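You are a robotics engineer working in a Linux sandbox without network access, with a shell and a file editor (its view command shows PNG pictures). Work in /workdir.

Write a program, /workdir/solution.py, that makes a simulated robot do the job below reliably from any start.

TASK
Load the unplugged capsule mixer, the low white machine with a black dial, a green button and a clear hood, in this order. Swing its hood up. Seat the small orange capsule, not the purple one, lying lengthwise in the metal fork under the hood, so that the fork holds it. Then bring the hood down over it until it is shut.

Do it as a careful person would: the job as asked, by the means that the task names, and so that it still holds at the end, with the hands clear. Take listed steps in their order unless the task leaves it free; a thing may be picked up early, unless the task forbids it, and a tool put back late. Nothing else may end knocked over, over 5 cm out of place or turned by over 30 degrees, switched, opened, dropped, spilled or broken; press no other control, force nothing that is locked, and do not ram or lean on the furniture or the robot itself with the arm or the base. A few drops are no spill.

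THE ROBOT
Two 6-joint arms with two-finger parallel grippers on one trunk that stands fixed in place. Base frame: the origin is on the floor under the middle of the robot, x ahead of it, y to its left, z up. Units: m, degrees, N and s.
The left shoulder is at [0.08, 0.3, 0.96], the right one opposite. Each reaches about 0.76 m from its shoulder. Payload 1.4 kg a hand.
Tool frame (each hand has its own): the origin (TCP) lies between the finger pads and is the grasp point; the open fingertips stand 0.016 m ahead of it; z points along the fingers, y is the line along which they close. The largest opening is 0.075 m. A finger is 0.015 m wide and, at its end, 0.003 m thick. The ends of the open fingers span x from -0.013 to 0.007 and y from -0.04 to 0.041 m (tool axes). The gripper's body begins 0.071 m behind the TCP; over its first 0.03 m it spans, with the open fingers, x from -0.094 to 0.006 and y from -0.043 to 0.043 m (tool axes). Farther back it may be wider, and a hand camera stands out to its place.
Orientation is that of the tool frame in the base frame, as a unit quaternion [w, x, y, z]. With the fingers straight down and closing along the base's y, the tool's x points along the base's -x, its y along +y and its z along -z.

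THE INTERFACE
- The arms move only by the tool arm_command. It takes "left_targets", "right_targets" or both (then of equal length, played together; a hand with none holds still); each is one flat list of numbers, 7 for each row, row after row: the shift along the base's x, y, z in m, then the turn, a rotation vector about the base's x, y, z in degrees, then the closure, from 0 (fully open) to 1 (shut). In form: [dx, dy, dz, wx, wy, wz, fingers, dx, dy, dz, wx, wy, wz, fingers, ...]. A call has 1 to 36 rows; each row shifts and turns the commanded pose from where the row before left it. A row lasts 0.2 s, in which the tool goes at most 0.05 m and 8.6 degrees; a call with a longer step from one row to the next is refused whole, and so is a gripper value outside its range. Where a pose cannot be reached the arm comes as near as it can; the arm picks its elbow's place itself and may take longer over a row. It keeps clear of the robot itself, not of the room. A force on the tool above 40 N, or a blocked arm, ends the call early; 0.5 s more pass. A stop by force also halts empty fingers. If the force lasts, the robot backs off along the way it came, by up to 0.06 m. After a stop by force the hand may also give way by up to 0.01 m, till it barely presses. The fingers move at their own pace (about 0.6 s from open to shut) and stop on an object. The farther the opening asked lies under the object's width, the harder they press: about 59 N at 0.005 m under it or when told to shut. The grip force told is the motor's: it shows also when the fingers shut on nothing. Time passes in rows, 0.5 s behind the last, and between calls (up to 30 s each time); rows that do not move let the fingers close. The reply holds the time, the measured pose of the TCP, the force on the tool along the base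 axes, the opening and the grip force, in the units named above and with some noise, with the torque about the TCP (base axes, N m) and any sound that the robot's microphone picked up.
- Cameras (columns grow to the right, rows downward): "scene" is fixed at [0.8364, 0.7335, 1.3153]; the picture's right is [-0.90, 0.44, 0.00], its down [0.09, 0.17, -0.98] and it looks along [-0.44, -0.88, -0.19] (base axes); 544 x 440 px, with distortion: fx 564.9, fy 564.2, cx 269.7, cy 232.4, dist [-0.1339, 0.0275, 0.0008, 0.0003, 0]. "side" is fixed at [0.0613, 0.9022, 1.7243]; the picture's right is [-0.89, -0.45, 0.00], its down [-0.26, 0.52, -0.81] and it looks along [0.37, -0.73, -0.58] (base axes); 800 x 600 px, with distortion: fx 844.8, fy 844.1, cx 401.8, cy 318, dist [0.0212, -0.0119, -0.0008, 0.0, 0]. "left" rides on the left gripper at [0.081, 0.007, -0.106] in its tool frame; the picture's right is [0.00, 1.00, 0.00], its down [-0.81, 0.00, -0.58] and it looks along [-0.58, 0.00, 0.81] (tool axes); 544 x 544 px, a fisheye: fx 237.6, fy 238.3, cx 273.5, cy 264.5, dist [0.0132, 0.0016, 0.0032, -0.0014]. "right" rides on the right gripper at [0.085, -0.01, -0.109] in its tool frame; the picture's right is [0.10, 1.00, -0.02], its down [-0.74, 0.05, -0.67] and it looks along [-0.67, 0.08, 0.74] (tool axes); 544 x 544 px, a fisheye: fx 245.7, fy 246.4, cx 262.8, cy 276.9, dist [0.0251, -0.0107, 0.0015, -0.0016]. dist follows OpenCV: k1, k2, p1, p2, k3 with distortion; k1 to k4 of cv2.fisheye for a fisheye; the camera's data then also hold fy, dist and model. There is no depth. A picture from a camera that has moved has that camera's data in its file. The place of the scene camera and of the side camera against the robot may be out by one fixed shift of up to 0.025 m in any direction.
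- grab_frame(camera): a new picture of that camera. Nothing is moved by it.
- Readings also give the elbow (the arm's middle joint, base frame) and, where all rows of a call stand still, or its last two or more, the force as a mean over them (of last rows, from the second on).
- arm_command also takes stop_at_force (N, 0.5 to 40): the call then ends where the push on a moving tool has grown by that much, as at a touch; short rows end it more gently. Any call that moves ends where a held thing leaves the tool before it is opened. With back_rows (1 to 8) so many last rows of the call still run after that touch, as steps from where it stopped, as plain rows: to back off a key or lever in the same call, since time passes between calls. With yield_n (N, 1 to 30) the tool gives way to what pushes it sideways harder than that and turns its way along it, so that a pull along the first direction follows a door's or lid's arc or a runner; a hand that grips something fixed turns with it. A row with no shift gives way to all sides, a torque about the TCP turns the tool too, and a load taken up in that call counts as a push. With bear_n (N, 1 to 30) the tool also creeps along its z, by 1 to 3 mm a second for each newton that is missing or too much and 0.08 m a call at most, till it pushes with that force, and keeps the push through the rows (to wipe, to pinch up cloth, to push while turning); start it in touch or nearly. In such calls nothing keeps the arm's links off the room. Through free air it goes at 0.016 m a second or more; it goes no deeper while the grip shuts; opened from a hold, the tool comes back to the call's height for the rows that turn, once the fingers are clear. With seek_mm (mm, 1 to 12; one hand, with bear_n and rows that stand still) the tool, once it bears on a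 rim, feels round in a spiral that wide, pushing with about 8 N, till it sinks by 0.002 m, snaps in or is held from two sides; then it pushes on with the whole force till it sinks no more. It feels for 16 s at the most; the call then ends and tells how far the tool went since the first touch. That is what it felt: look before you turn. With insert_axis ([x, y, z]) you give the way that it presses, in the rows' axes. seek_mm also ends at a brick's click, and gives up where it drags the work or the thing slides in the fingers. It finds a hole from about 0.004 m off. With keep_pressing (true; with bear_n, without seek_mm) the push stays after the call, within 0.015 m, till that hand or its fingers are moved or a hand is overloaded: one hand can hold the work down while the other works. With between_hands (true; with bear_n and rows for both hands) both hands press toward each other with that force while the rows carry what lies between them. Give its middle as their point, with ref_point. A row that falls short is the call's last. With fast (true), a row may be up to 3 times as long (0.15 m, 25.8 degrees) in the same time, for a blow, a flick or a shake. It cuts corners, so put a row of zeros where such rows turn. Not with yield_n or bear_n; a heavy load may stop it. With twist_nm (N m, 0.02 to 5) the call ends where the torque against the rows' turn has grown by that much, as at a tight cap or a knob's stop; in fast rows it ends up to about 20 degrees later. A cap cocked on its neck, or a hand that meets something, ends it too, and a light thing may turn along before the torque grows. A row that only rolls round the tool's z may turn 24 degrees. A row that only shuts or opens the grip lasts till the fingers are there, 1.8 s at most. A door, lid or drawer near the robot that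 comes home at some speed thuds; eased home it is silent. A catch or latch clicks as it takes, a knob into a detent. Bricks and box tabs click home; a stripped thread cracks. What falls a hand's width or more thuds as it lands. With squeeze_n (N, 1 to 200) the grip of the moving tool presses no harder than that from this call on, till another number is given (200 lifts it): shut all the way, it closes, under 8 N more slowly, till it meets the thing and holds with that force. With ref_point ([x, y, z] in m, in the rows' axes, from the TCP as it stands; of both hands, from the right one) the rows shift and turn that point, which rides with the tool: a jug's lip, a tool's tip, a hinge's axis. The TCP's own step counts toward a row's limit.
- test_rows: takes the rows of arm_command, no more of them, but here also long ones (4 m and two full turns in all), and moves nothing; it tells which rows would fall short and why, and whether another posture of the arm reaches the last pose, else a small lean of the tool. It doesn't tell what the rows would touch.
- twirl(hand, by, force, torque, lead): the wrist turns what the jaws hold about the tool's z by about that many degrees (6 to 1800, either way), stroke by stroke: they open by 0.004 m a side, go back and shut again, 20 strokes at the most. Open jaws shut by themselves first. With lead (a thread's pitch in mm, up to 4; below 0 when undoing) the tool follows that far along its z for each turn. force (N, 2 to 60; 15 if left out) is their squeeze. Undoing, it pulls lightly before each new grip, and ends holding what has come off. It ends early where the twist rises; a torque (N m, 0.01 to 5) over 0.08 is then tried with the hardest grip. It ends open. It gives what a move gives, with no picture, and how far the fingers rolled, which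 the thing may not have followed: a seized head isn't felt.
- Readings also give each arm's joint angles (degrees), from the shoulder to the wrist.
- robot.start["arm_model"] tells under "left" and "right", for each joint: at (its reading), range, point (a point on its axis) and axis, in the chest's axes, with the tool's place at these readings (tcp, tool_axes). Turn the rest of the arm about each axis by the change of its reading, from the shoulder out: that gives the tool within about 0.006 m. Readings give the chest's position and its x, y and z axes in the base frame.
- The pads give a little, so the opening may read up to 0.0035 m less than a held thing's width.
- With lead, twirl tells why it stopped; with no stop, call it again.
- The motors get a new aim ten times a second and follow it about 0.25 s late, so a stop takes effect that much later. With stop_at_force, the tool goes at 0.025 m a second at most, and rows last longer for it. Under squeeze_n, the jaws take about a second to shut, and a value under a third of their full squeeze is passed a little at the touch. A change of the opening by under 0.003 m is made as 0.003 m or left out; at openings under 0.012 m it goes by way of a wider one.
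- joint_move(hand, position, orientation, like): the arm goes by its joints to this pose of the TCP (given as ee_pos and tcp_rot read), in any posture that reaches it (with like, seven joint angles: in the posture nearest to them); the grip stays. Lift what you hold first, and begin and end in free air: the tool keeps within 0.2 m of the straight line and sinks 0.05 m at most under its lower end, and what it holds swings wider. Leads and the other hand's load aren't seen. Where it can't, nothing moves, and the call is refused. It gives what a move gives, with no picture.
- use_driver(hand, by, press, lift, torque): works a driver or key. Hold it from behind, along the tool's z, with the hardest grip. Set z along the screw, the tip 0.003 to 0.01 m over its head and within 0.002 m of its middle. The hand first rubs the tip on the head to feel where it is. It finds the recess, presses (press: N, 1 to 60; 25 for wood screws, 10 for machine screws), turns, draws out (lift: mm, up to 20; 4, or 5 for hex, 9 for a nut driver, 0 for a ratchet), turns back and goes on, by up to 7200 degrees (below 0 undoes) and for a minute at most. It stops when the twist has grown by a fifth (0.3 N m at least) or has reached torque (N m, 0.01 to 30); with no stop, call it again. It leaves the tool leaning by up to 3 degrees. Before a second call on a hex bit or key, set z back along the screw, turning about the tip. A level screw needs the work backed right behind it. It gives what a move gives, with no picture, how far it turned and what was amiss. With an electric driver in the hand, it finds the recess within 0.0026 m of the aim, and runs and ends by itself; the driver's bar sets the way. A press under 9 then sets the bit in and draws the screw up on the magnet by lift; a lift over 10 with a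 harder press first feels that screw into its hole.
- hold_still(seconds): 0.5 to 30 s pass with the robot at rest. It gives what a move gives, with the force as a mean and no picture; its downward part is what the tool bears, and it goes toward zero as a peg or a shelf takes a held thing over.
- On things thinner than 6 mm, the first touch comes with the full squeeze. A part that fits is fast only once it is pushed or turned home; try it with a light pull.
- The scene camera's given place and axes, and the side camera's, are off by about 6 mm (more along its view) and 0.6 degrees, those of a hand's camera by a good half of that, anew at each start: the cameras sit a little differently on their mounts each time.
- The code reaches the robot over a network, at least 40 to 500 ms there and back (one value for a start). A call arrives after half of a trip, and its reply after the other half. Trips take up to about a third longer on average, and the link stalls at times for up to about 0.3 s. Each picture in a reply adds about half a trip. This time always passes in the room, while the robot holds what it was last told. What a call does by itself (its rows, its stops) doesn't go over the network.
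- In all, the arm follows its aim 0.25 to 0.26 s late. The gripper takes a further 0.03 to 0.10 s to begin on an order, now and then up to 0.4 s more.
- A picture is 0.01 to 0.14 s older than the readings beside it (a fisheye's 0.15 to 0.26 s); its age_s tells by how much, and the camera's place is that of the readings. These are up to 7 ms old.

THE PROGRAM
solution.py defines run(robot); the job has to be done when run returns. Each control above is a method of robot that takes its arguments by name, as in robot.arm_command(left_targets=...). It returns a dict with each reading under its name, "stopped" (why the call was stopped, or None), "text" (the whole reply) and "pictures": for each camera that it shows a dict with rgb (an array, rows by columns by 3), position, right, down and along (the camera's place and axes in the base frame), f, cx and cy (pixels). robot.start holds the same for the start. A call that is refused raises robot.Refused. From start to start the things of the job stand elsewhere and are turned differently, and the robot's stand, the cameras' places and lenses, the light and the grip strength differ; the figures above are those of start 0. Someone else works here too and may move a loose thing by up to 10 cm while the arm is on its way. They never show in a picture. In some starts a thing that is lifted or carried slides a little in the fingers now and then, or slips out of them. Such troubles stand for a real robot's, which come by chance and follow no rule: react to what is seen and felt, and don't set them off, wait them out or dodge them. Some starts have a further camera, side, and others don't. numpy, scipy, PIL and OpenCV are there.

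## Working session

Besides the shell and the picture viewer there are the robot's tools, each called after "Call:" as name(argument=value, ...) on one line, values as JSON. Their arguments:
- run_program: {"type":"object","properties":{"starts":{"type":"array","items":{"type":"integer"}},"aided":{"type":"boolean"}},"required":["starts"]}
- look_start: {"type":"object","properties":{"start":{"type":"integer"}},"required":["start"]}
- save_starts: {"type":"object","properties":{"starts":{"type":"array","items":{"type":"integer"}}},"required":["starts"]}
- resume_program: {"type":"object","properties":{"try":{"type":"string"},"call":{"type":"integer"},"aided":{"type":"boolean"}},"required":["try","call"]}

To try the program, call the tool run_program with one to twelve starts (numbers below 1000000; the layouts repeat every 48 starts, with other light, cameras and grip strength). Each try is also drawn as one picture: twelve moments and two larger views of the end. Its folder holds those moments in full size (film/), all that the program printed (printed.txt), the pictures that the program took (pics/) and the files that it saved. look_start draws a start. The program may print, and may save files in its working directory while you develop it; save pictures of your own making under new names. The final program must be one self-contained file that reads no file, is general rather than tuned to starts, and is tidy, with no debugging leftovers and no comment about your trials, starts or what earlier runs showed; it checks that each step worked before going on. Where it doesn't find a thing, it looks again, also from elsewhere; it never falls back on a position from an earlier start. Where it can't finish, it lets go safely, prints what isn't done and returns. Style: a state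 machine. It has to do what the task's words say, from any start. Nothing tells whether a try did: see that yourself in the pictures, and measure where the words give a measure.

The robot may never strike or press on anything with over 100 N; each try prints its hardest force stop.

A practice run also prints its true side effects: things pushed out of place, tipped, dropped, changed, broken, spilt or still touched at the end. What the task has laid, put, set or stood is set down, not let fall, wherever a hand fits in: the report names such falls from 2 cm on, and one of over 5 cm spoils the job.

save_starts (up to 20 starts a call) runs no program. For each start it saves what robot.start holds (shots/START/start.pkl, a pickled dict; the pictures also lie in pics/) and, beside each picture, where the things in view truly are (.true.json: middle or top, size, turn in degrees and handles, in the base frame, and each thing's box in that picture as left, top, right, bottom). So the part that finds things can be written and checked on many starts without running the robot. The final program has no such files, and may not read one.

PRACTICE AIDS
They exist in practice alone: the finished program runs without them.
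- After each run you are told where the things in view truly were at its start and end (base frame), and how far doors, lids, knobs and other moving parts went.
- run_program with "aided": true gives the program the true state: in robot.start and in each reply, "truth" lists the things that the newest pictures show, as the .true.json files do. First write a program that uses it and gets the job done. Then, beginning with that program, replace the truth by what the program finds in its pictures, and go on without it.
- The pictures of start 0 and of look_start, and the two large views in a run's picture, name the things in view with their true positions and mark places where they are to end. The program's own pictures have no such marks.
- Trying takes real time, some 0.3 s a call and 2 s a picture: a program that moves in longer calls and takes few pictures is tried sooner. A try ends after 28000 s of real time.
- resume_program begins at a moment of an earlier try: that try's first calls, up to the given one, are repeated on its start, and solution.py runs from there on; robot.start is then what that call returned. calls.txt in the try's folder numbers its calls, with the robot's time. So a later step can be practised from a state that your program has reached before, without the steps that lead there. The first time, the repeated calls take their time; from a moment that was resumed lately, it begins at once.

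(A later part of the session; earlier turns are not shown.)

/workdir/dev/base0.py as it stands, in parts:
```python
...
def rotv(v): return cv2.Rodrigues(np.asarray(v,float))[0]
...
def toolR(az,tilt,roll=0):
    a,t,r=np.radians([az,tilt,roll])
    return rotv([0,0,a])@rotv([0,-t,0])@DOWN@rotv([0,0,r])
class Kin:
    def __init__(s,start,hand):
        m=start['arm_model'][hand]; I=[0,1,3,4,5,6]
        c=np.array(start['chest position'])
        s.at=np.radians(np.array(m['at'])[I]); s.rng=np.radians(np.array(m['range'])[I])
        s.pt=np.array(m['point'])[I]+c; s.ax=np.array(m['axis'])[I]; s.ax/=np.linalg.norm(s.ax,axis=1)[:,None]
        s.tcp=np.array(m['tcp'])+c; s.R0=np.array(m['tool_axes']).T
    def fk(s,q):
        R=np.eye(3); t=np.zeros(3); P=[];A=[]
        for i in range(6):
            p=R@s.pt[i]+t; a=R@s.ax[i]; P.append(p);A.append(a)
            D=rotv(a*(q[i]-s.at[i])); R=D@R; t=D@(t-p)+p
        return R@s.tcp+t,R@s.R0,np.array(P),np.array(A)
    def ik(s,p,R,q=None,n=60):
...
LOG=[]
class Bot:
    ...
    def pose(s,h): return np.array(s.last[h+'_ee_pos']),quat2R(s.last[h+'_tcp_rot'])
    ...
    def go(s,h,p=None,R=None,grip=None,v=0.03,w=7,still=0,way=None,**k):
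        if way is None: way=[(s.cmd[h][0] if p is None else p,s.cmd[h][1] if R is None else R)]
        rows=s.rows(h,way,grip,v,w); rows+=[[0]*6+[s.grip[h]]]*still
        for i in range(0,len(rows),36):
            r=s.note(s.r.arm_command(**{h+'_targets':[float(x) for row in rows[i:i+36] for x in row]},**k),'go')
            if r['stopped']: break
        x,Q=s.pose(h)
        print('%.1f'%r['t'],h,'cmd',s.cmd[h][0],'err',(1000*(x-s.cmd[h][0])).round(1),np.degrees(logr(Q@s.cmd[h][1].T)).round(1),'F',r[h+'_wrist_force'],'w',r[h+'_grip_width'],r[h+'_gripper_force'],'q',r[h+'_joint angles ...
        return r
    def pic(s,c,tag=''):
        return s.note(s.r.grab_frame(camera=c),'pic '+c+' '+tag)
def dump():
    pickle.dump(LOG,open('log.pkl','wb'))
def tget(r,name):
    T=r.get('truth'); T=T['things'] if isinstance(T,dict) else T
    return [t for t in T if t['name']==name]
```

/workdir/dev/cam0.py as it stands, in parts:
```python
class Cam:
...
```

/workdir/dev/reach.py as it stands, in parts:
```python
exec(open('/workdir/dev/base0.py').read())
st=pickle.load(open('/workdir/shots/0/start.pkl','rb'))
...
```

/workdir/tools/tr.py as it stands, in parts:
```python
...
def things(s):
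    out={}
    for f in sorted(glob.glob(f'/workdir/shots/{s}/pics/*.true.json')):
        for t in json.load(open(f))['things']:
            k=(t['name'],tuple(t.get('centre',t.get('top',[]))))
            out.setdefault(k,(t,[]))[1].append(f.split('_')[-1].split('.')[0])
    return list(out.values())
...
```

View /workdir/pics/m.png

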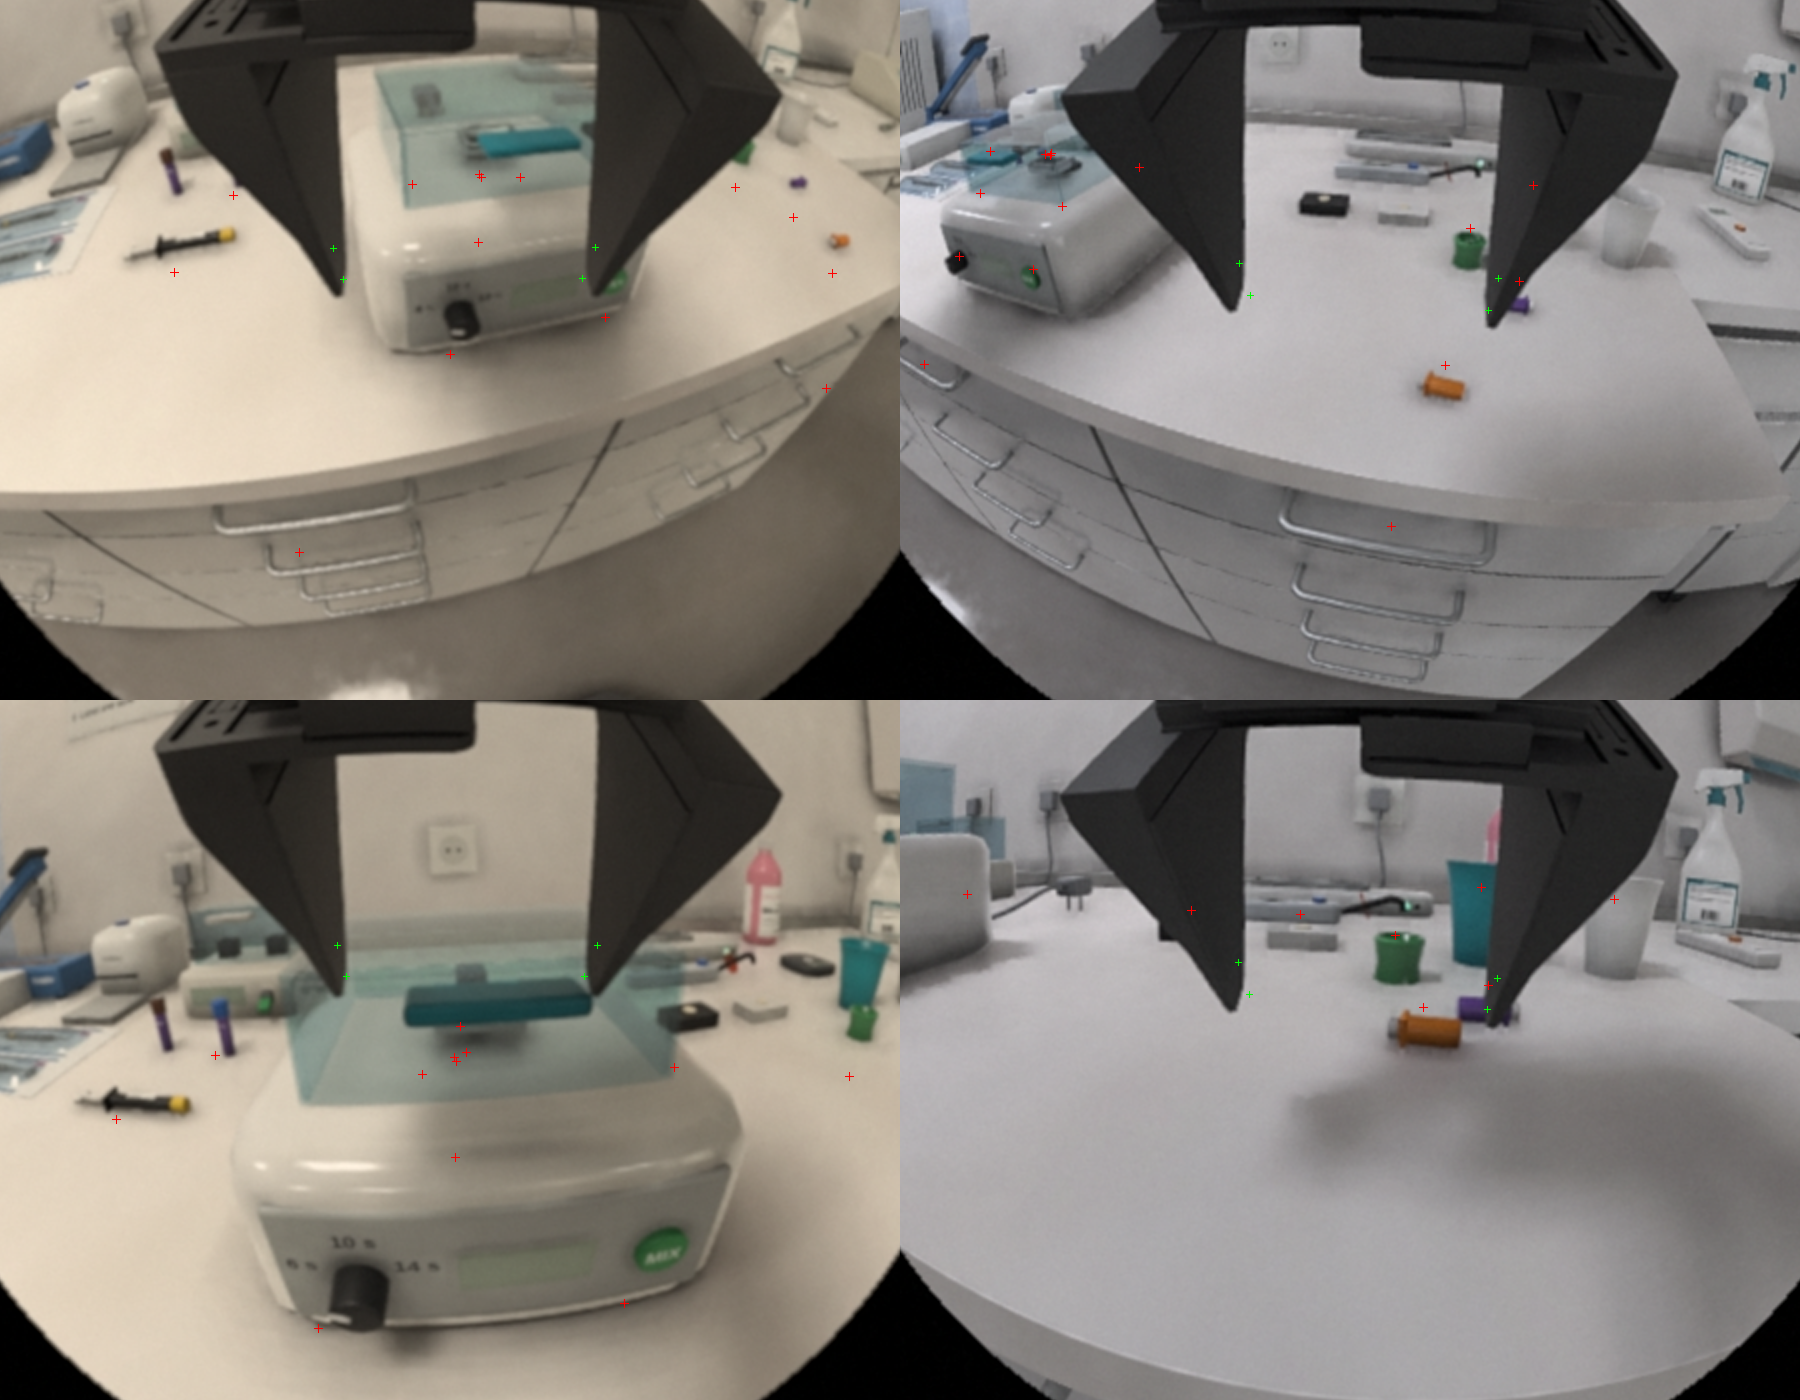

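```bash
cd /workdir; python3 - <<'E'
s=open('dev/base0.py').read()
s=s.replace("""    def pic(s,c,tag=''):""","""    def q(s,h): return np.radians(np.array(s.last[h+'_joint angles'])[[0,1,3,4,5,6]])
    def jgo(s,h,p,R,**k):
        K=s.kin[h]; q0,_=K.ik(*s.cmd[h],s.q(h)); q1,e=K.ik(np.array(p,float),R,q0)
        if e>1e-3 or q1[2]<np.radians(22) or (q1<K.rng[:,0]+.04).any() or (q1>K.rng[:,1]-.04).any(): OUT.append(f'unreachable {h} {p} {np.degrees(q1)}'); return None
        n=int(np.abs(q1-q0).max()/0.1)+1
        return s.go(h,way=[K.fk(q0+(q1-q0)*(i+1)/n)[:2] for i in range(n-1)]+[(p,R)],**k)
    def pic(s,c,tag=''):""")
s=s.replace("s.R0=np.array(m['tool_axes']).T","s.R0=Rot.from_matrix(np.array(m['tool_axes']).T).as_matrix()")
s=s.replace("""        print('%.1f'%r['t'],h""","""        say(len(LOG)-1,'%.1f'%r['t'],h""")
s=s.replace("""if not l.startswith(('left_','right_','t:','chest'))])""","""if not l.startswith(('left_','right_','t:','chest','stopped')) and 'joints allow' not in l])
        if r['stopped'] or 'out of reach' in r['text']: s.cmd[h]=s.pose(h)""")
s=s.replace("LOG=[]","LOG=[];OUT=[]\ndef say(*a): OUT.append(' '.join(map(str,a)))")
s=s.replace("    pickle.dump(LOG","    open('out.txt','w').write('\\n'.join(OUT)+'\\n'); pickle.dump(LOG")
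open('dev/base0.py','w').write(s)
E
cat > dev/e2.py <<'E'
def run(robot):
    b=Bot(robot); rng=np.random.default_rng(1)
    try:
        m=tget(robot.start,'capsule mixer')[0]; yaw=m['yaw']+90
        F=np.array(tget(robot.start,'mixer fork inside')[0]['top']); M=rotv([0,0,np.radians(yaw)])
        home={'left':([0.36,0.33,1.05],toolR(0,30)),'right':([0.36,-0.33,1.05],toolR(0,30))}
        for h in home:
            b.go(h,b.cmd[h][0]+[-0.02,0,0.08]); b.jgo(h,*home[h])
        P={'left':[([.40,.25,1.05],-15,30,0),([.46,.16,1.08],-5,45,0),([.5,.14,1.10],5,60,0),([.46,.15,1.03],-10,55,0),([.44,.3,1.08],-40,50,0),([.45,.05,1.08],10,50,0),([.46,.2,1.1],-15,60,60),([.46,.2,1.1],-15,60,-60),([.42,.2,1.0],-15,45,0),([.52,.17,1.15],-15,60,0),([.58,.15,1.09],-5,58,0)],
           'right':[([.42,-.2,1.05],35,30,0),([.46,-.1,1.08],45,45,0),([.48,.0,1.08],35,55,0),([.46,.04,1.03],20,55,0),([.55,-.1,1.06],70,55,0),([.45,-.05,1.1],40,60,60),([.45,-.05,1.1],40,60,-60),([.45,-.1,.95],35,40,0),([.55,-.15,.95],50,40,0),([.55,-.15,.97],10,35,0)]}
        for h in P:
            for i,(p,az,t,r) in enumerate(P[h]):
                if b.jgo(h,np.array(p)+[F[0]-.64,0,0],toolR(az,t,r),grip=[0,0.3,0.6,0][i%4]): b.pic(h,'cal')
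            b.jgo(h,*home[h],grip=0)
        b.jgo('right',[.42,-.03,1.05],toolR(0,35))
        b.jgo('left',[.39,.09,1.12],toolR(-80,50)); b.pic('left','geo'); b.pic('side')
        b.jgo('right',[.42,-.03,1.05],toolR(0,35),grip=0.8); b.pic('left','geo')
        b.jgo('left',[.42,.05,1.1],toolR(-80,50)); b.pic('left','geo'); b.pic('scene')
    finally: dump()
E
cat dev/base0.py dev/e2.py > solution.py
python3 - <<'E'
exec(open('dev/base0.py').read())
import sys; sys.path.insert(0,'tools'); from tr import things
D={}
for s in range(48):
    T={t['name']:t for t,c in things(s)}; m=T['capsule mixer']
    if 'mixer time dial' not in T or 'mixer start button' not in T: continue
    R=rotv([0,0,np.radians(m['yaw']+90)]); o=np.r_[T['mixer fork inside']['top'][:2],m['foot_top_z'][0]]
    for n,t in T.items():
        if 'mixer' in n and 'cord' not in n:
            for k in('centre','top','pivot','handles'):
                if k in t: D.setdefault((n,k),[]).append(R.T@(np.ravel(t[k])-o))
for k,v in D.items(): print(k,np.mean(v,0)*1000,np.std(v,0)*1000)
E
```

```text
('mixer hood', 'centre') [  0.789    0.0442 132.8511] [0.4069 0.1993 0.356 ]
('mixer hood', 'pivot') [72.9625  0.0702 99.    ] [0.3301 0.5835 0.    ]
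('mixer hood', 'handles') [-73.0188   0.0619 140.    ] [0.3874 0.4586 0.    ]
('mixer fork inside', 'top') [  0.   0. 107.] [0. 0. 0.]
('mixer time dial', 'centre') [-112.115    52.0368   46.    ] [0.5066 0.5897 0.    ]
('mixer time dial', 'pivot') [-101.9365   52.0475   46.    ] [0.5326 0.6291 0.    ]
('mixer time dial', 'handles') [-113.9591   52.0595   46.    ] [0.5196 0.6804 0.    ]
('mixer start button', 'centre') [-103.8742  -59.9017   45.8511] [0.5749 0.5462 0.356 ]
('mixer start button', 'handles') [-106.9816  -59.9244   45.8511] [0.4932 0.583  0.356 ]
('capsule mixer', 'centre') [-1.0078 -0.0206 50.0638] [0.0601 0.151  0.2444]
('mixer fork', 'centre') [  3.5386   0.0869 107.5319] [0.4982 0.4239 0.499 ]
```

Call:
run_program(starts=[0,1,2,3], aided=true)

```text
start 0: the program ran to its end; ended at 108 s after 57 calls; force stops 0; side effects: none; picture: runs/005_start0/film.png
truly, at the start (base frame, m): mixer hood middle [0.641, 0.138, 0.996], turned to -0.0 degrees (shut 0.0, open 100.0); cement capsule middle [0.576, -0.273, 0.87], turned 85.0 degrees; mixer fork inside top [0.641, 0.138, 0.97], turned -87.0 degrees; mixer time dial middle [0.526, 0.184, 0.909], turned to 0.0 degrees (shut 0.0, open 140.0); mixer start button middle [0.54, 0.072, 0.909], slid to -0.0 (shut 0.0, open 0.003); capsule mixer middle [0.64, 0.138, 0.913], turned -87.0 degrees; cement capsule middle [0.698, -0.326, 0.87], turned -87.0 degrees; mixer fork middle [0.644, 0.139, 0.971], slid to 0.0 (shut -0.005, open 0.005); root canal top drawer middle [0.67, 0.32, 0.729], slid to 0.0 (shut 0.0, open 0.36); composite syringe middle [0.704, 0.425, 0.871], turned -87.0 degrees; brace top drawer middle [0.703, -0.244, 0.729], slid to -0.0 (shut 0.0, open 0.36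); dappen dish middle [0.775, -0.274, 0.877], turned -87.0 degrees; root canal third drawer middle [0.67, 0.32, 0.591], slid to 0.0 (shut 0.0, open 0.36); control vial middle [0.817, 0.379, 0.893], turned -87.0 degrees; brace third drawer middle [0.703, -0.244, 0.591], slid to 0.0 (shut 0.0, open 0.36); capsule mixer cord middle [0.814, 0.171, 0.886]
truly, at the end (base frame, m): mixer hood middle [0.641, 0.138, 0.996], turned to -0.0 degrees (shut 0.0, open 100.0); cement capsule middle [0.576, -0.273, 0.87], turned 85.0 degrees; mixer fork inside top [0.641, 0.138, 0.97], turned -87.0 degrees; mixer start button middle [0.54, 0.072, 0.909], slid to -0.0 (shut 0.0, open 0.003); mixer time dial middle [0.526, 0.184, 0.909], turned to 0.0 degrees (shut 0.0, open 140.0); mixer fork middle [0.644, 0.139, 0.971], slid to 0.0 (shut -0.005, open 0.005); capsule mixer middle [0.64, 0.138, 0.913], turned -87.0 degrees
truly, parts that move: mixer hood turns from 0 (shut) to 100 (open) degrees: -0 at the start, -0 to -0 on the way, -0 at the end; mixer time dial turns from 0 (shut) to 140 (open) degrees: 0 at the start, 0 to 0 on the way, 0 at the end; mixer start button slides from 0 (shut) to 3 (open) mm: -0 at the start, -0 to -0 on the way, -0 at the end; mixer fork slides from -5 (shut) to 5 (open) mm: 0 at the start, 0 to 0 on the way, 0 at the end; root canal top drawer slides from 0 (shut) to 360 (open) mm: 0 at the start, 0 to 0 on the way, 0 at the end; brace top drawer slides from 0 (shut) to 360 (open) mm: -0 at the start, -0 to -0 on the way, -0 at the end; root canal third drawer slides from 0 (shut) to 360 (open) mm: 0 at the start, 0 to 0 on the way, 0 at the end; brace third drawer slides from 0 (shut) to 360 (open) mm: 0 at the start, 0 to 0 on the way, 0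 at the end

start 1: the program ran to its end; ended at 77 s after 57 calls; force stops 0; side effects: none; picture: runs/005_start1/film.png
truly, at the start (base frame, m): mixer hood middle [0.64, 0.167, 0.992], turned to -0.0 degrees (shut 0.0, open 100.0); cement capsule middle [0.597, -0.108, 0.866], turned -6.0 degrees; mixer fork inside top [0.639, 0.167, 0.966], turned -83.0 degrees; mixer time dial middle [0.521, 0.205, 0.905], turned to 0.0 degrees (shut 0.0, open 140.0); cement capsule middle [0.523, -0.17, 0.866], turned -83.0 degrees; mixer start button middle [0.543, 0.095, 0.905], slid to -0.0 (shut 0.0, open 0.003); capsule mixer middle [0.638, 0.167, 0.909], turned -83.0 degrees; mixer fork middle [0.642, 0.167, 0.967], slid to 0.0 (shut -0.005, open 0.005); root canal top drawer middle [0.658, 0.351, 0.725], slid to 0.0 (shut 0.0, open 0.36); composite syringe middle [0.685, 0.457, 0.867], turned -83.0 degrees; brace top drawer middle [0.725, -0.21, 0.725], slid to -0.0 (shut 0.0, open 0.36); root canal third drawer middle [0.658, 0.351, 0.587], slid to 0.0 (shut 0.0, open 0.36); dappen dish middle [0.798, -0.237, 0.873], turned -83.0 degrees; capsule mixer cord middle [0.801, 0.221, 0.883]; control vial middle [0.8, 0.418, 0.887], turned -83.0 degrees; spore vial middle [0.801, 0.499, 0.887], turned -83.0 degrees
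truly, at the end (base frame, m): mixer hood middle [0.64, 0.167, 0.992], turned to -0.0 degrees (shut 0.0, open 100.0); cement capsule middle [0.597, -0.108, 0.866], turned -6.0 degrees; mixer fork inside top [0.639, 0.167, 0.966], turned -83.0 degrees; mixer start button middle [0.543, 0.095, 0.905], slid to -0.0 (shut 0.0, open 0.003); cement capsule middle [0.523, -0.17, 0.866], turned -83.0 degrees; mixer time dial middle [0.521, 0.205, 0.905], turned to 0.0 degrees (shut 0.0, open 140.0); mixer fork middle [0.642, 0.167, 0.967], slid to 0.0 (shut -0.005, open 0.005); capsule mixer middle [0.638, 0.167, 0.909], turned -83.0 degrees
truly, parts that move: mixer hood turns from 0 (shut) to 100 (open) degrees: -0 at the start, -0 to -0 on the way, -0 at the end; mixer time dial turns from 0 (shut) to 140 (open) degrees: 0 at the start, 0 to 0 on the way, 0 at the end; mixer start button slides from 0 (shut) to 3 (open) mm: -0 at the start, -0 to -0 on the way, -0 at the end; mixer fork slides from -5 (shut) to 5 (open) mm: 0 at the start, 0 to 0 on the way, 0 at the end; root canal top drawer slides from 0 (shut) to 360 (open) mm: 0 at the start, 0 to 0 on the way, 0 at the end; brace top drawer slides from 0 (shut) to 360 (open) mm: -0 at the start, -0 to -0 on the way, -0 at the end; root canal third drawer slides from 0 (shut) to 360 (open) mm: 0 at the start, 0 to 0 on the way, 0 at the end; brace third drawer slides from 0 (shut) to 360 (open) mm: 0 at the start, 0 to 0 on the way, 0 at the end

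start 2: the program ran to its end; ended at 86 s after 57 calls; force stops 0; side effects: none; picture: runs/005_start2/film.png
truly, at the start (base frame, m): mixer hood middle [0.634, 0.105, 1.001], turned to -0.0 degrees (shut 0.0, open 100.0); cement capsule middle [0.612, -0.176, 0.875], turned -148.0 degrees; mixer fork inside top [0.634, 0.105, 0.975], turned -90.0 degrees; mixer time dial middle [0.521, 0.157, 0.914], turned to 0.0 degrees (shut 0.0, open 140.0); mixer start button middle [0.53, 0.045, 0.914], slid to -0.0 (shut 0.0, open 0.003); cement capsule middle [0.664, -0.178, 0.875], turned -90.0 degrees; capsule mixer middle [0.633, 0.105, 0.918], turned -90.0 degrees; brace top drawer middle [0.675, -0.28, 0.733], slid to -0.0 (shut 0.0, open 0.36); root canal top drawer middle [0.673, 0.285, 0.733], slid to 0.0 (shut 0.0, open 0.36); mixer fork middle [0.637, 0.105, 0.975], slid to 0.0 (shut -0.005, open 0.005); composite syringe middle [0.713, 0.387, 0.875], turned -90.0 degrees; dappen dish middle [0.745, -0.315, 0.882], turned -90.0 degrees; brace third drawer middle [0.675, -0.28, 0.595], slid to 0.0 (shut 0.0, open 0.36); root canal third drawer middle [0.673, 0.285, 0.595], slid to 0.0 (shut 0.0, open 0.36); rinse cup middle [0.815, -0.384, 0.908], turned -90.0 degrees; control vial middle [0.823, 0.336, 0.895], turned -90.0 degrees
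truly, at the end (base frame, m): mixer hood middle [0.634, 0.105, 1.001], turned to -0.0 degrees (shut 0.0, open 100.0); cement capsule middle [0.612, -0.176, 0.875], turned -148.0 degrees; mixer fork inside top [0.634, 0.105, 0.975], turned -90.0 degrees; mixer start button middle [0.53, 0.045, 0.914], slid to -0.0 (shut 0.0, open 0.003); mixer time dial middle [0.521, 0.157, 0.914], turned to 0.0 degrees (shut 0.0, open 140.0); mixer fork middle [0.637, 0.105, 0.975], slid to 0.0 (shut -0.005, open 0.005); capsule mixer middle [0.633, 0.105, 0.918], turned -90.0 degrees; cement capsule middle [0.664, -0.178, 0.875], turned -90.0 degrees; capsule mixer cord middle [0.809, 0.128, 0.891]
truly, parts that move: mixer hood turns from 0 (shut) to 100 (open) degrees: -0 at the start, -0 to -0 on the way, -0 at the end; mixer time dial turns from 0 (shut) to 140 (open) degrees: 0 at the start, 0 to 0 on the way, 0 at the end; mixer start button slides from 0 (shut) to 3 (open) mm: -0 at the start, -0 to -0 on the way, -0 at the end; brace top drawer slides from 0 (shut) to 360 (open) mm: -0 at the start, -0 to -0 on the way, -0 at the end; root canal top drawer slides from 0 (shut) to 360 (open) mm: 0 at the start, 0 to 0 on the way, 0 at the end; mixer fork slides from -5 (shut) to 5 (open) mm: 0 at the start, 0 to 0 on the way, 0 at the end; brace third drawer slides from 0 (shut) to 360 (open) mm: 0 at the start, 0 to 0 on the way, 0 at the end; root canal third drawer slides from 0 (shut) to 360 (open) mm: 0 at the start, 0 to 0 on the way, 0 at the end

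start 3: the program ran to its end; ended at 76 s after 57 calls; force stops 0; side effects: none; picture: runs/005_start3/film.png
truly, at the start (base frame, m): mixer hood middle [0.628, 0.083, 0.994], turned to -0.0 degrees (shut 0.0, open 100.0); cement capsule middle [0.595, -0.133, 0.868], turned -77.0 degrees; mixer fork inside top [0.627, 0.083, 0.968], turned -86.0 degrees; cement capsule middle [0.57, -0.242, 0.868], turned -86.0 degrees; mixer time dial middle [0.512, 0.127, 0.907], turned to 0.0 degrees (shut 0.0, open 140.0); composite syringe middle [0.687, 0.37, 0.869], turned -86.0 degrees; root canal top drawer middle [0.654, 0.266, 0.727], slid to 0.0 (shut 0.0, open 0.36); mixer start button middle [0.528, 0.016, 0.907], slid to -0.0 (shut 0.0, open 0.003); capsule mixer middle [0.626, 0.083, 0.911], turned -86.0 degrees; mixer fork middle [0.631, 0.083, 0.969], slid to 0.0 (shut -0.005, open 0.005); brace top drawer middle [0.695, -0.298, 0.727], slid to -0.0 (shut 0.0, open 0.36); dappen dish middle [0.767, -0.328, 0.875], turned -86.0 degrees; root canal third drawer middle [0.654, 0.266, 0.589], slid to 0.0 (shut 0.0, open 0.36); control vial middle [0.8, 0.326, 0.888], turned -86.0 degrees; spore vial middle [0.804, 0.407, 0.888], turned -86.0 degrees; brace third drawer middle [0.695, -0.298, 0.589], slid to 0.0 (shut 0.0, open 0.36)
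truly, at the end (base frame, m): mixer hood middle [0.628, 0.083, 0.994], turned to -0.0 degrees (shut 0.0, open 100.0); cement capsule middle [0.595, -0.133, 0.868], turned -77.0 degrees; mixer fork inside top [0.627, 0.083, 0.968], turned -86.0 degrees; mixer start button middle [0.528, 0.016, 0.907], slid to -0.0 (shut 0.0, open 0.003); mixer time dial middle [0.512, 0.127, 0.907], turned to 0.0 degrees (shut 0.0, open 140.0); mixer fork middle [0.631, 0.083, 0.969], slid to 0.0 (shut -0.005, open 0.005); capsule mixer middle [0.626, 0.083, 0.911], turned -86.0 degrees; cement capsule middle [0.57, -0.242, 0.868], turned -86.0 degrees; capsule mixer cord middle [0.808, 0.119, 0.884]
truly, parts that move: mixer hood turns from 0 (shut) to 100 (open) degrees: -0 at the start, -0 to -0 on the way, -0 at the end; mixer time dial turns from 0 (shut) to 140 (open) degrees: 0 at the start, 0 to 0 on the way, 0 at the end; root canal top drawer slides from 0 (shut) to 360 (open) mm: 0 at the start, 0 to 0 on the way, 0 at the end; mixer start button slides from 0 (shut) to 3 (open) mm: -0 at the start, -0 to -0 on the way, -0 at the end; mixer fork slides from -5 (shut) to 5 (open) mm: 0 at the start, 0 to 0 on the way, 0 at the end; brace top drawer slides from 0 (shut) to 360 (open) mm: -0 at the start, -0 to -0 on the way, -0 at the end; root canal third drawer slides from 0 (shut) to 360 (open) mm: 0 at the start, 0 to 0 on the way, 0 at the end; brace third drawer slides from 0 (shut) to 360 (open) mm: 0 at the start, 0 to 0 on the way, 0 at the end
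```

```bash
cd /workdir; cut -c1-130 runs/005_start1/out.txt | head -24; cat > tools/mr.py <<'E'
import sys,glob
from PIL import Image,ImageDraw
# usage: mr.py dir ncols size idx...   (idx into the sorted non-start pictures)
d=sys.argv[1]; n=int(sys.argv[2]); w=int(sys.argv[3]); fs=[f for f in sorted(glob.glob(d+'/pics/*.png')) if '/000_' not in f]
I=[int(a) for a in sys.argv[4:]] or range(len(fs))
M=Image.new('RGB',(n*w,w*((len(I)+n-1)//n)))
for k,i in enumerate(I):
    im=Image.open(fs[i]).convert('RGB')
    if im.width==im.height: im=im.rotate(180)
    im=im.resize((w,w*im.height//im.width),Image.LANCZOS); ImageDraw.Draw(im).text((2,2),f'{i} '+fs[i].split('/')[-1],fill='yellow'); M.paste(im,(k%n*w,k//n*w))
M.save('/workdir/pics/m.png'); print(len(fs))
E
python3 tools/mr.py runs/005_start1 3 600 2 6 10 21 23 24
```

```text
1 1.2 left cmd [0.3772 0.3026 0.9648] err [-1.   0.7 -6.5] [-0.   0.8  0.1] F [-0.5, -0.8, -1.2] w 0.075 0.0 q [-0.4, 20.2, 0.0, 8
2 3.0 left cmd [0.36 0.33 1.05] err [0.6 0.8 1.1] [0.3 0.5 0.1] F [4.4, 0.1, 3.5] w 0.075 0.0 q [-6.6, -9.2, 0.0, 98.8, 61.0, 87.2
3 4.2 right cmd [ 0.377  -0.2991  0.9641] err [-1.6  0.4 -6.3] [-0.   0.8  0.1] F [-0.1, -0.4, -2.9] w 0.075 0.1 q [0.1, 20.1, 0.0
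4 6.0 right cmd [ 0.36 -0.33  1.05] err [ 1.   0.9 -2.1] [ 0.1  0.5 -0.3] F [4.4, 0.9, 4.0] w 0.075 0.0 q [-6.5, -9.3, 0.0, 99.7, 
5 7.4 left cmd [0.399 0.25  1.05 ] err [-3.4  3.8  0.4] [0.  0.6 0.6] F [-1.4, -0.6, -1.2] w 0.075 0.1 q [6.8, -1.3, 0.0, 91.9, 60
7 9.1 left cmd [0.459 0.16  1.08 ] err [-1.9  1.6  0.3] [ 0.1  0.8 -0.5] F [-6.3, 3.4, -5.1] w 0.053 0.1 q [22.6, 5.3, 0.0, 84.4, 
9 10.4 left cmd [0.499 0.14  1.1  ] err [-1.3  2.3  6. ] [-0.2 -0.1 -0.3] F [-3.0, 2.2, 0.0] w 0.03 0.1 q [27.9, 6.1, 0.0, 87.1, 3
11 12.1 left cmd [0.459 0.15  1.03 ] err [ 0.7 -0.7 -2.7] [0.3 0.5 0.3] F [0.5, -1.9, -1.2] w 0.0746 0.1 q [24.5, -2.3, 0.0, 110.6
13 14.6 left cmd [0.439 0.3   1.08 ] err [-0.3 -1.8 -1.2] [ 0.2 -0.1  0.2] F [-5.2, -2.8, -5.4] w 0.0746 0.1 q [-11.5, -0.5, 0.0, 
15 18.2 left cmd [0.449 0.05  1.08 ] err [-0.8 -0.3  4.9] [-0.5 -0.  -0.2] F [-1.5, 2.8, -0.9] w 0.0526 0.0 q [42.5, 19.9, 0.0, 66
17 22.5 left cmd [0.459 0.2   1.1  ] err [ 1.2 -1.6 -1.2] [0.1 0.4 0. ] F [2.3, -2.1, 1.2] w 0.0296 0.1 q [21.6, -11.5, 0.0, 110.5
19 27.2 left cmd [0.459 0.2   1.1  ] err [-0.6 -0.2 -1.6] [ 0.4  0.2 -0.2] F [0.9, -0.6, 2.9] w 0.075 0.0 q [5.9, -11.6, 0.0, 110.
21 29.9 left cmd [0.419 0.2   1.   ] err [2.8 0.  6.4] [-0.6 -1.1  0.2] F [0.6, 0.7, 2.5] w 0.075 0.0 q [15.5, -8.5, 0.0, 116.1, 2
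23 32.2 left cmd [0.519 0.17  1.15 ] err [-0.2  1.7  2.9] [-0.3 -0.4  0. ] F [2.0, -0.3, 2.7] w 0.053 0.1 q [15.8, 7.1, 0.0, 76.2,
25 33.5 left cmd [0.579 0.15  1.09 ] err [-2.7  3.4 -0.5] [ 0.2  0.8 -0.3] F [-4.9, 2.4, -2.3] w 0.03 0.0 q [18.8, 21.0, 0.0, 71.0
27 36.7 left cmd [0.36 0.33 1.05] err [4.4 0.9 2.3] [ 0.1 -0.4  0.4] F [4.9, -0.2, 5.0] w 0.0746 0.1 q [-6.7, -9.1, 0.0, 98.8, 60.
28 38.8 right cmd [ 0.419 -0.2    1.05 ] err [-2.5 -1.7 -0.6] [-0.4 -0.3 -0.7] F [-4.8, -1.4, -3.3] w 0.075 0.1 q [13.1, 5.7, 0.0,
30 40.8 right cmd [ 0.459 -0.1    1.08 ] err [-3.1 -2.3 -1.8] [-0.5 -0.1 -0.3] F [-5.7, -3.6, -5.4] w 0.053 0.0 q [22.4, 10.3, 0.0
32 42.3 right cmd [0.479 0.    1.08 ] err [-3.3 -1.8 -1.4] [-0.1  0.3  0.5] F [-2.4, -3.5, -1.5] w 0.03 0.1 q [35.7, 15.9, 0.0, 78
34 43.8 right cmd [0.459 0.04  1.03 ] err [ 0.3 -1.   5.9] [ 0.3 -0.6  0.1] F [2.3, 2.7, 3.3] w 0.075 0.1 q [45.6, 19.6, 0.0, 83.7
36 46.9 right cmd [ 0.549 -0.1    1.06 ] err [-0.8 -1.8  2.7] [-0.1 -0.6 -0.5] F [2.9, 0.7, 2.1] w 0.075 0.2 q [11.9, 35.2, 0.0, 5
38 51.0 right cmd [ 0.449 -0.05   1.1  ] err [ 1.2 -0.3 -3.1] [-0.4  0.7  0.1] F [5.3, 1.1, 2.6] w 0.053 0.0 q [23.4, 1.6, 0.0, 98
40 55.8 right cmd [ 0.449 -0.05   1.1  ] err [ 1.3  0.9 -3.6] [ 0.2  0.5 -0. ] F [4.9, 2.6, 3.2] w 0.03 0.1 q [36.2, -1.6, 0.0, 10
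42 58.5 right cmd [ 0.449 -0.1    0.95 ] err [2.1 0.4 6.3] [ 0.1 -1.1  0.1] F [0.6, 1.4, 2.0] w 0.075 0.0 q [25.7, 10.8, 0.0, 105.
26
```

View /workdir/pics/m.png

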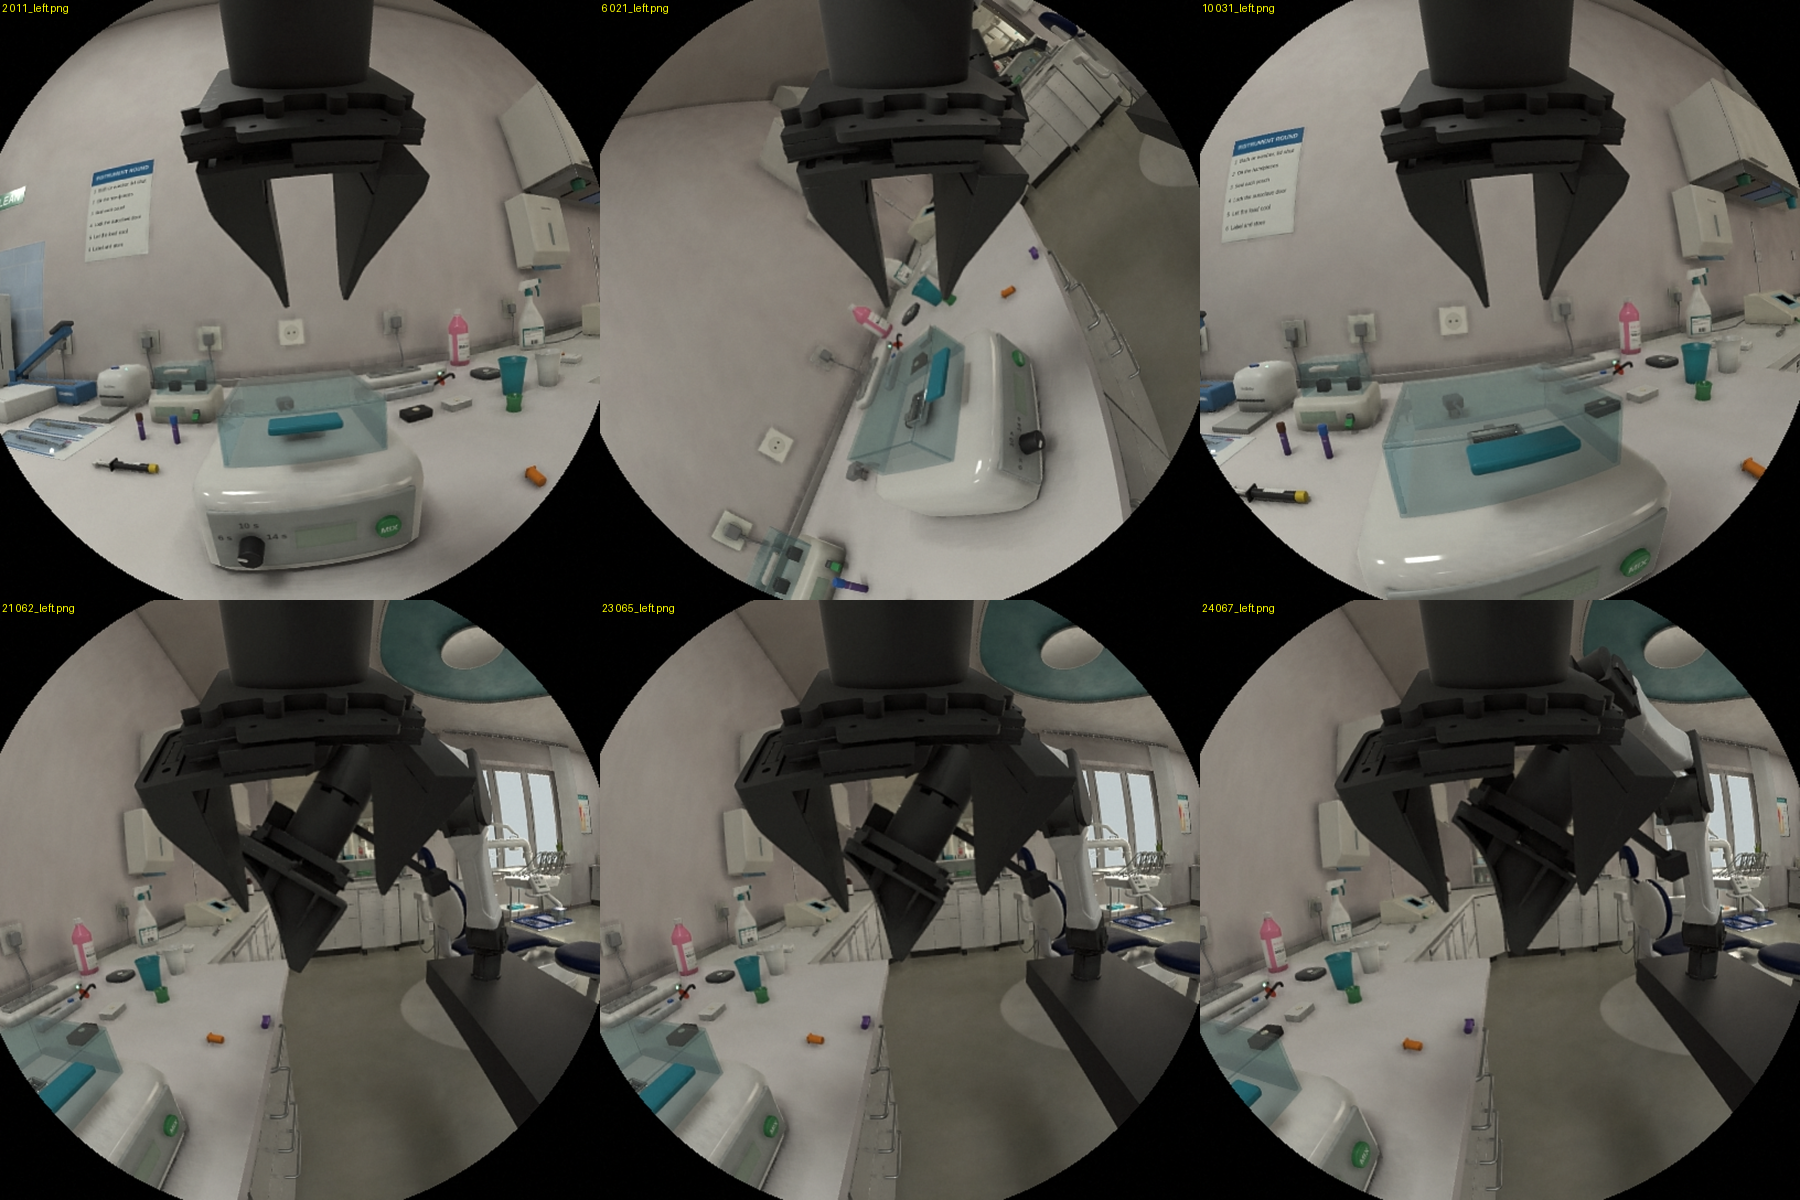

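```bash
cd /workdir; cat > dev/data.py <<'E'
exec(open('/workdir/dev/base0.py').read()); exec(open('/workdir/dev/cam0.py').read())
def load(run,tagsel='cal'):
    L=pickle.load(open(f'/workdir/runs/{run}/log.pkl','rb')); st=L[0][1]; out=[]
    for i,(tag,r) in enumerate(L):
        if 'left_ee_pos' in r: last=r
        if tag.startswith('pic') and tagsel in tag:
            h=tag.split()[1]; c=Cam(r['pictures'][h]); c.hand=h; c.read=last; c.truth=r.get('truth'); c.i=i; c.run=run; c.tag=tag; c.pic=r['pictures'][h]; out.append(c)
    return st,out
def truepose(st):
    T={t['name']:t for t in st['truth']}; m=T['capsule mixer']
    return rotv([0,0,np.radians(m['yaw']+90)]),np.r_[T['mixer fork inside']['top'][:2],m['foot_top_z'][0]]
E
python3 - <<'E'
exec(open('dev/data.py').read())
ims=[]
for run,i in(('005_start3',3),('005_start2',10)):
    st,C=load(run); c=C[i]
    ims.append(cv2.resize(c.rgb[::-1,::-1][(200 if i==3 else 290):,120:440][:250],None,fx=3,fy=3,interpolation=cv2.INTER_CUBIC))
cv2.imwrite('pics/m.png',np.hstack(ims)[...,::-1])
E
```

```text
(no output)
```

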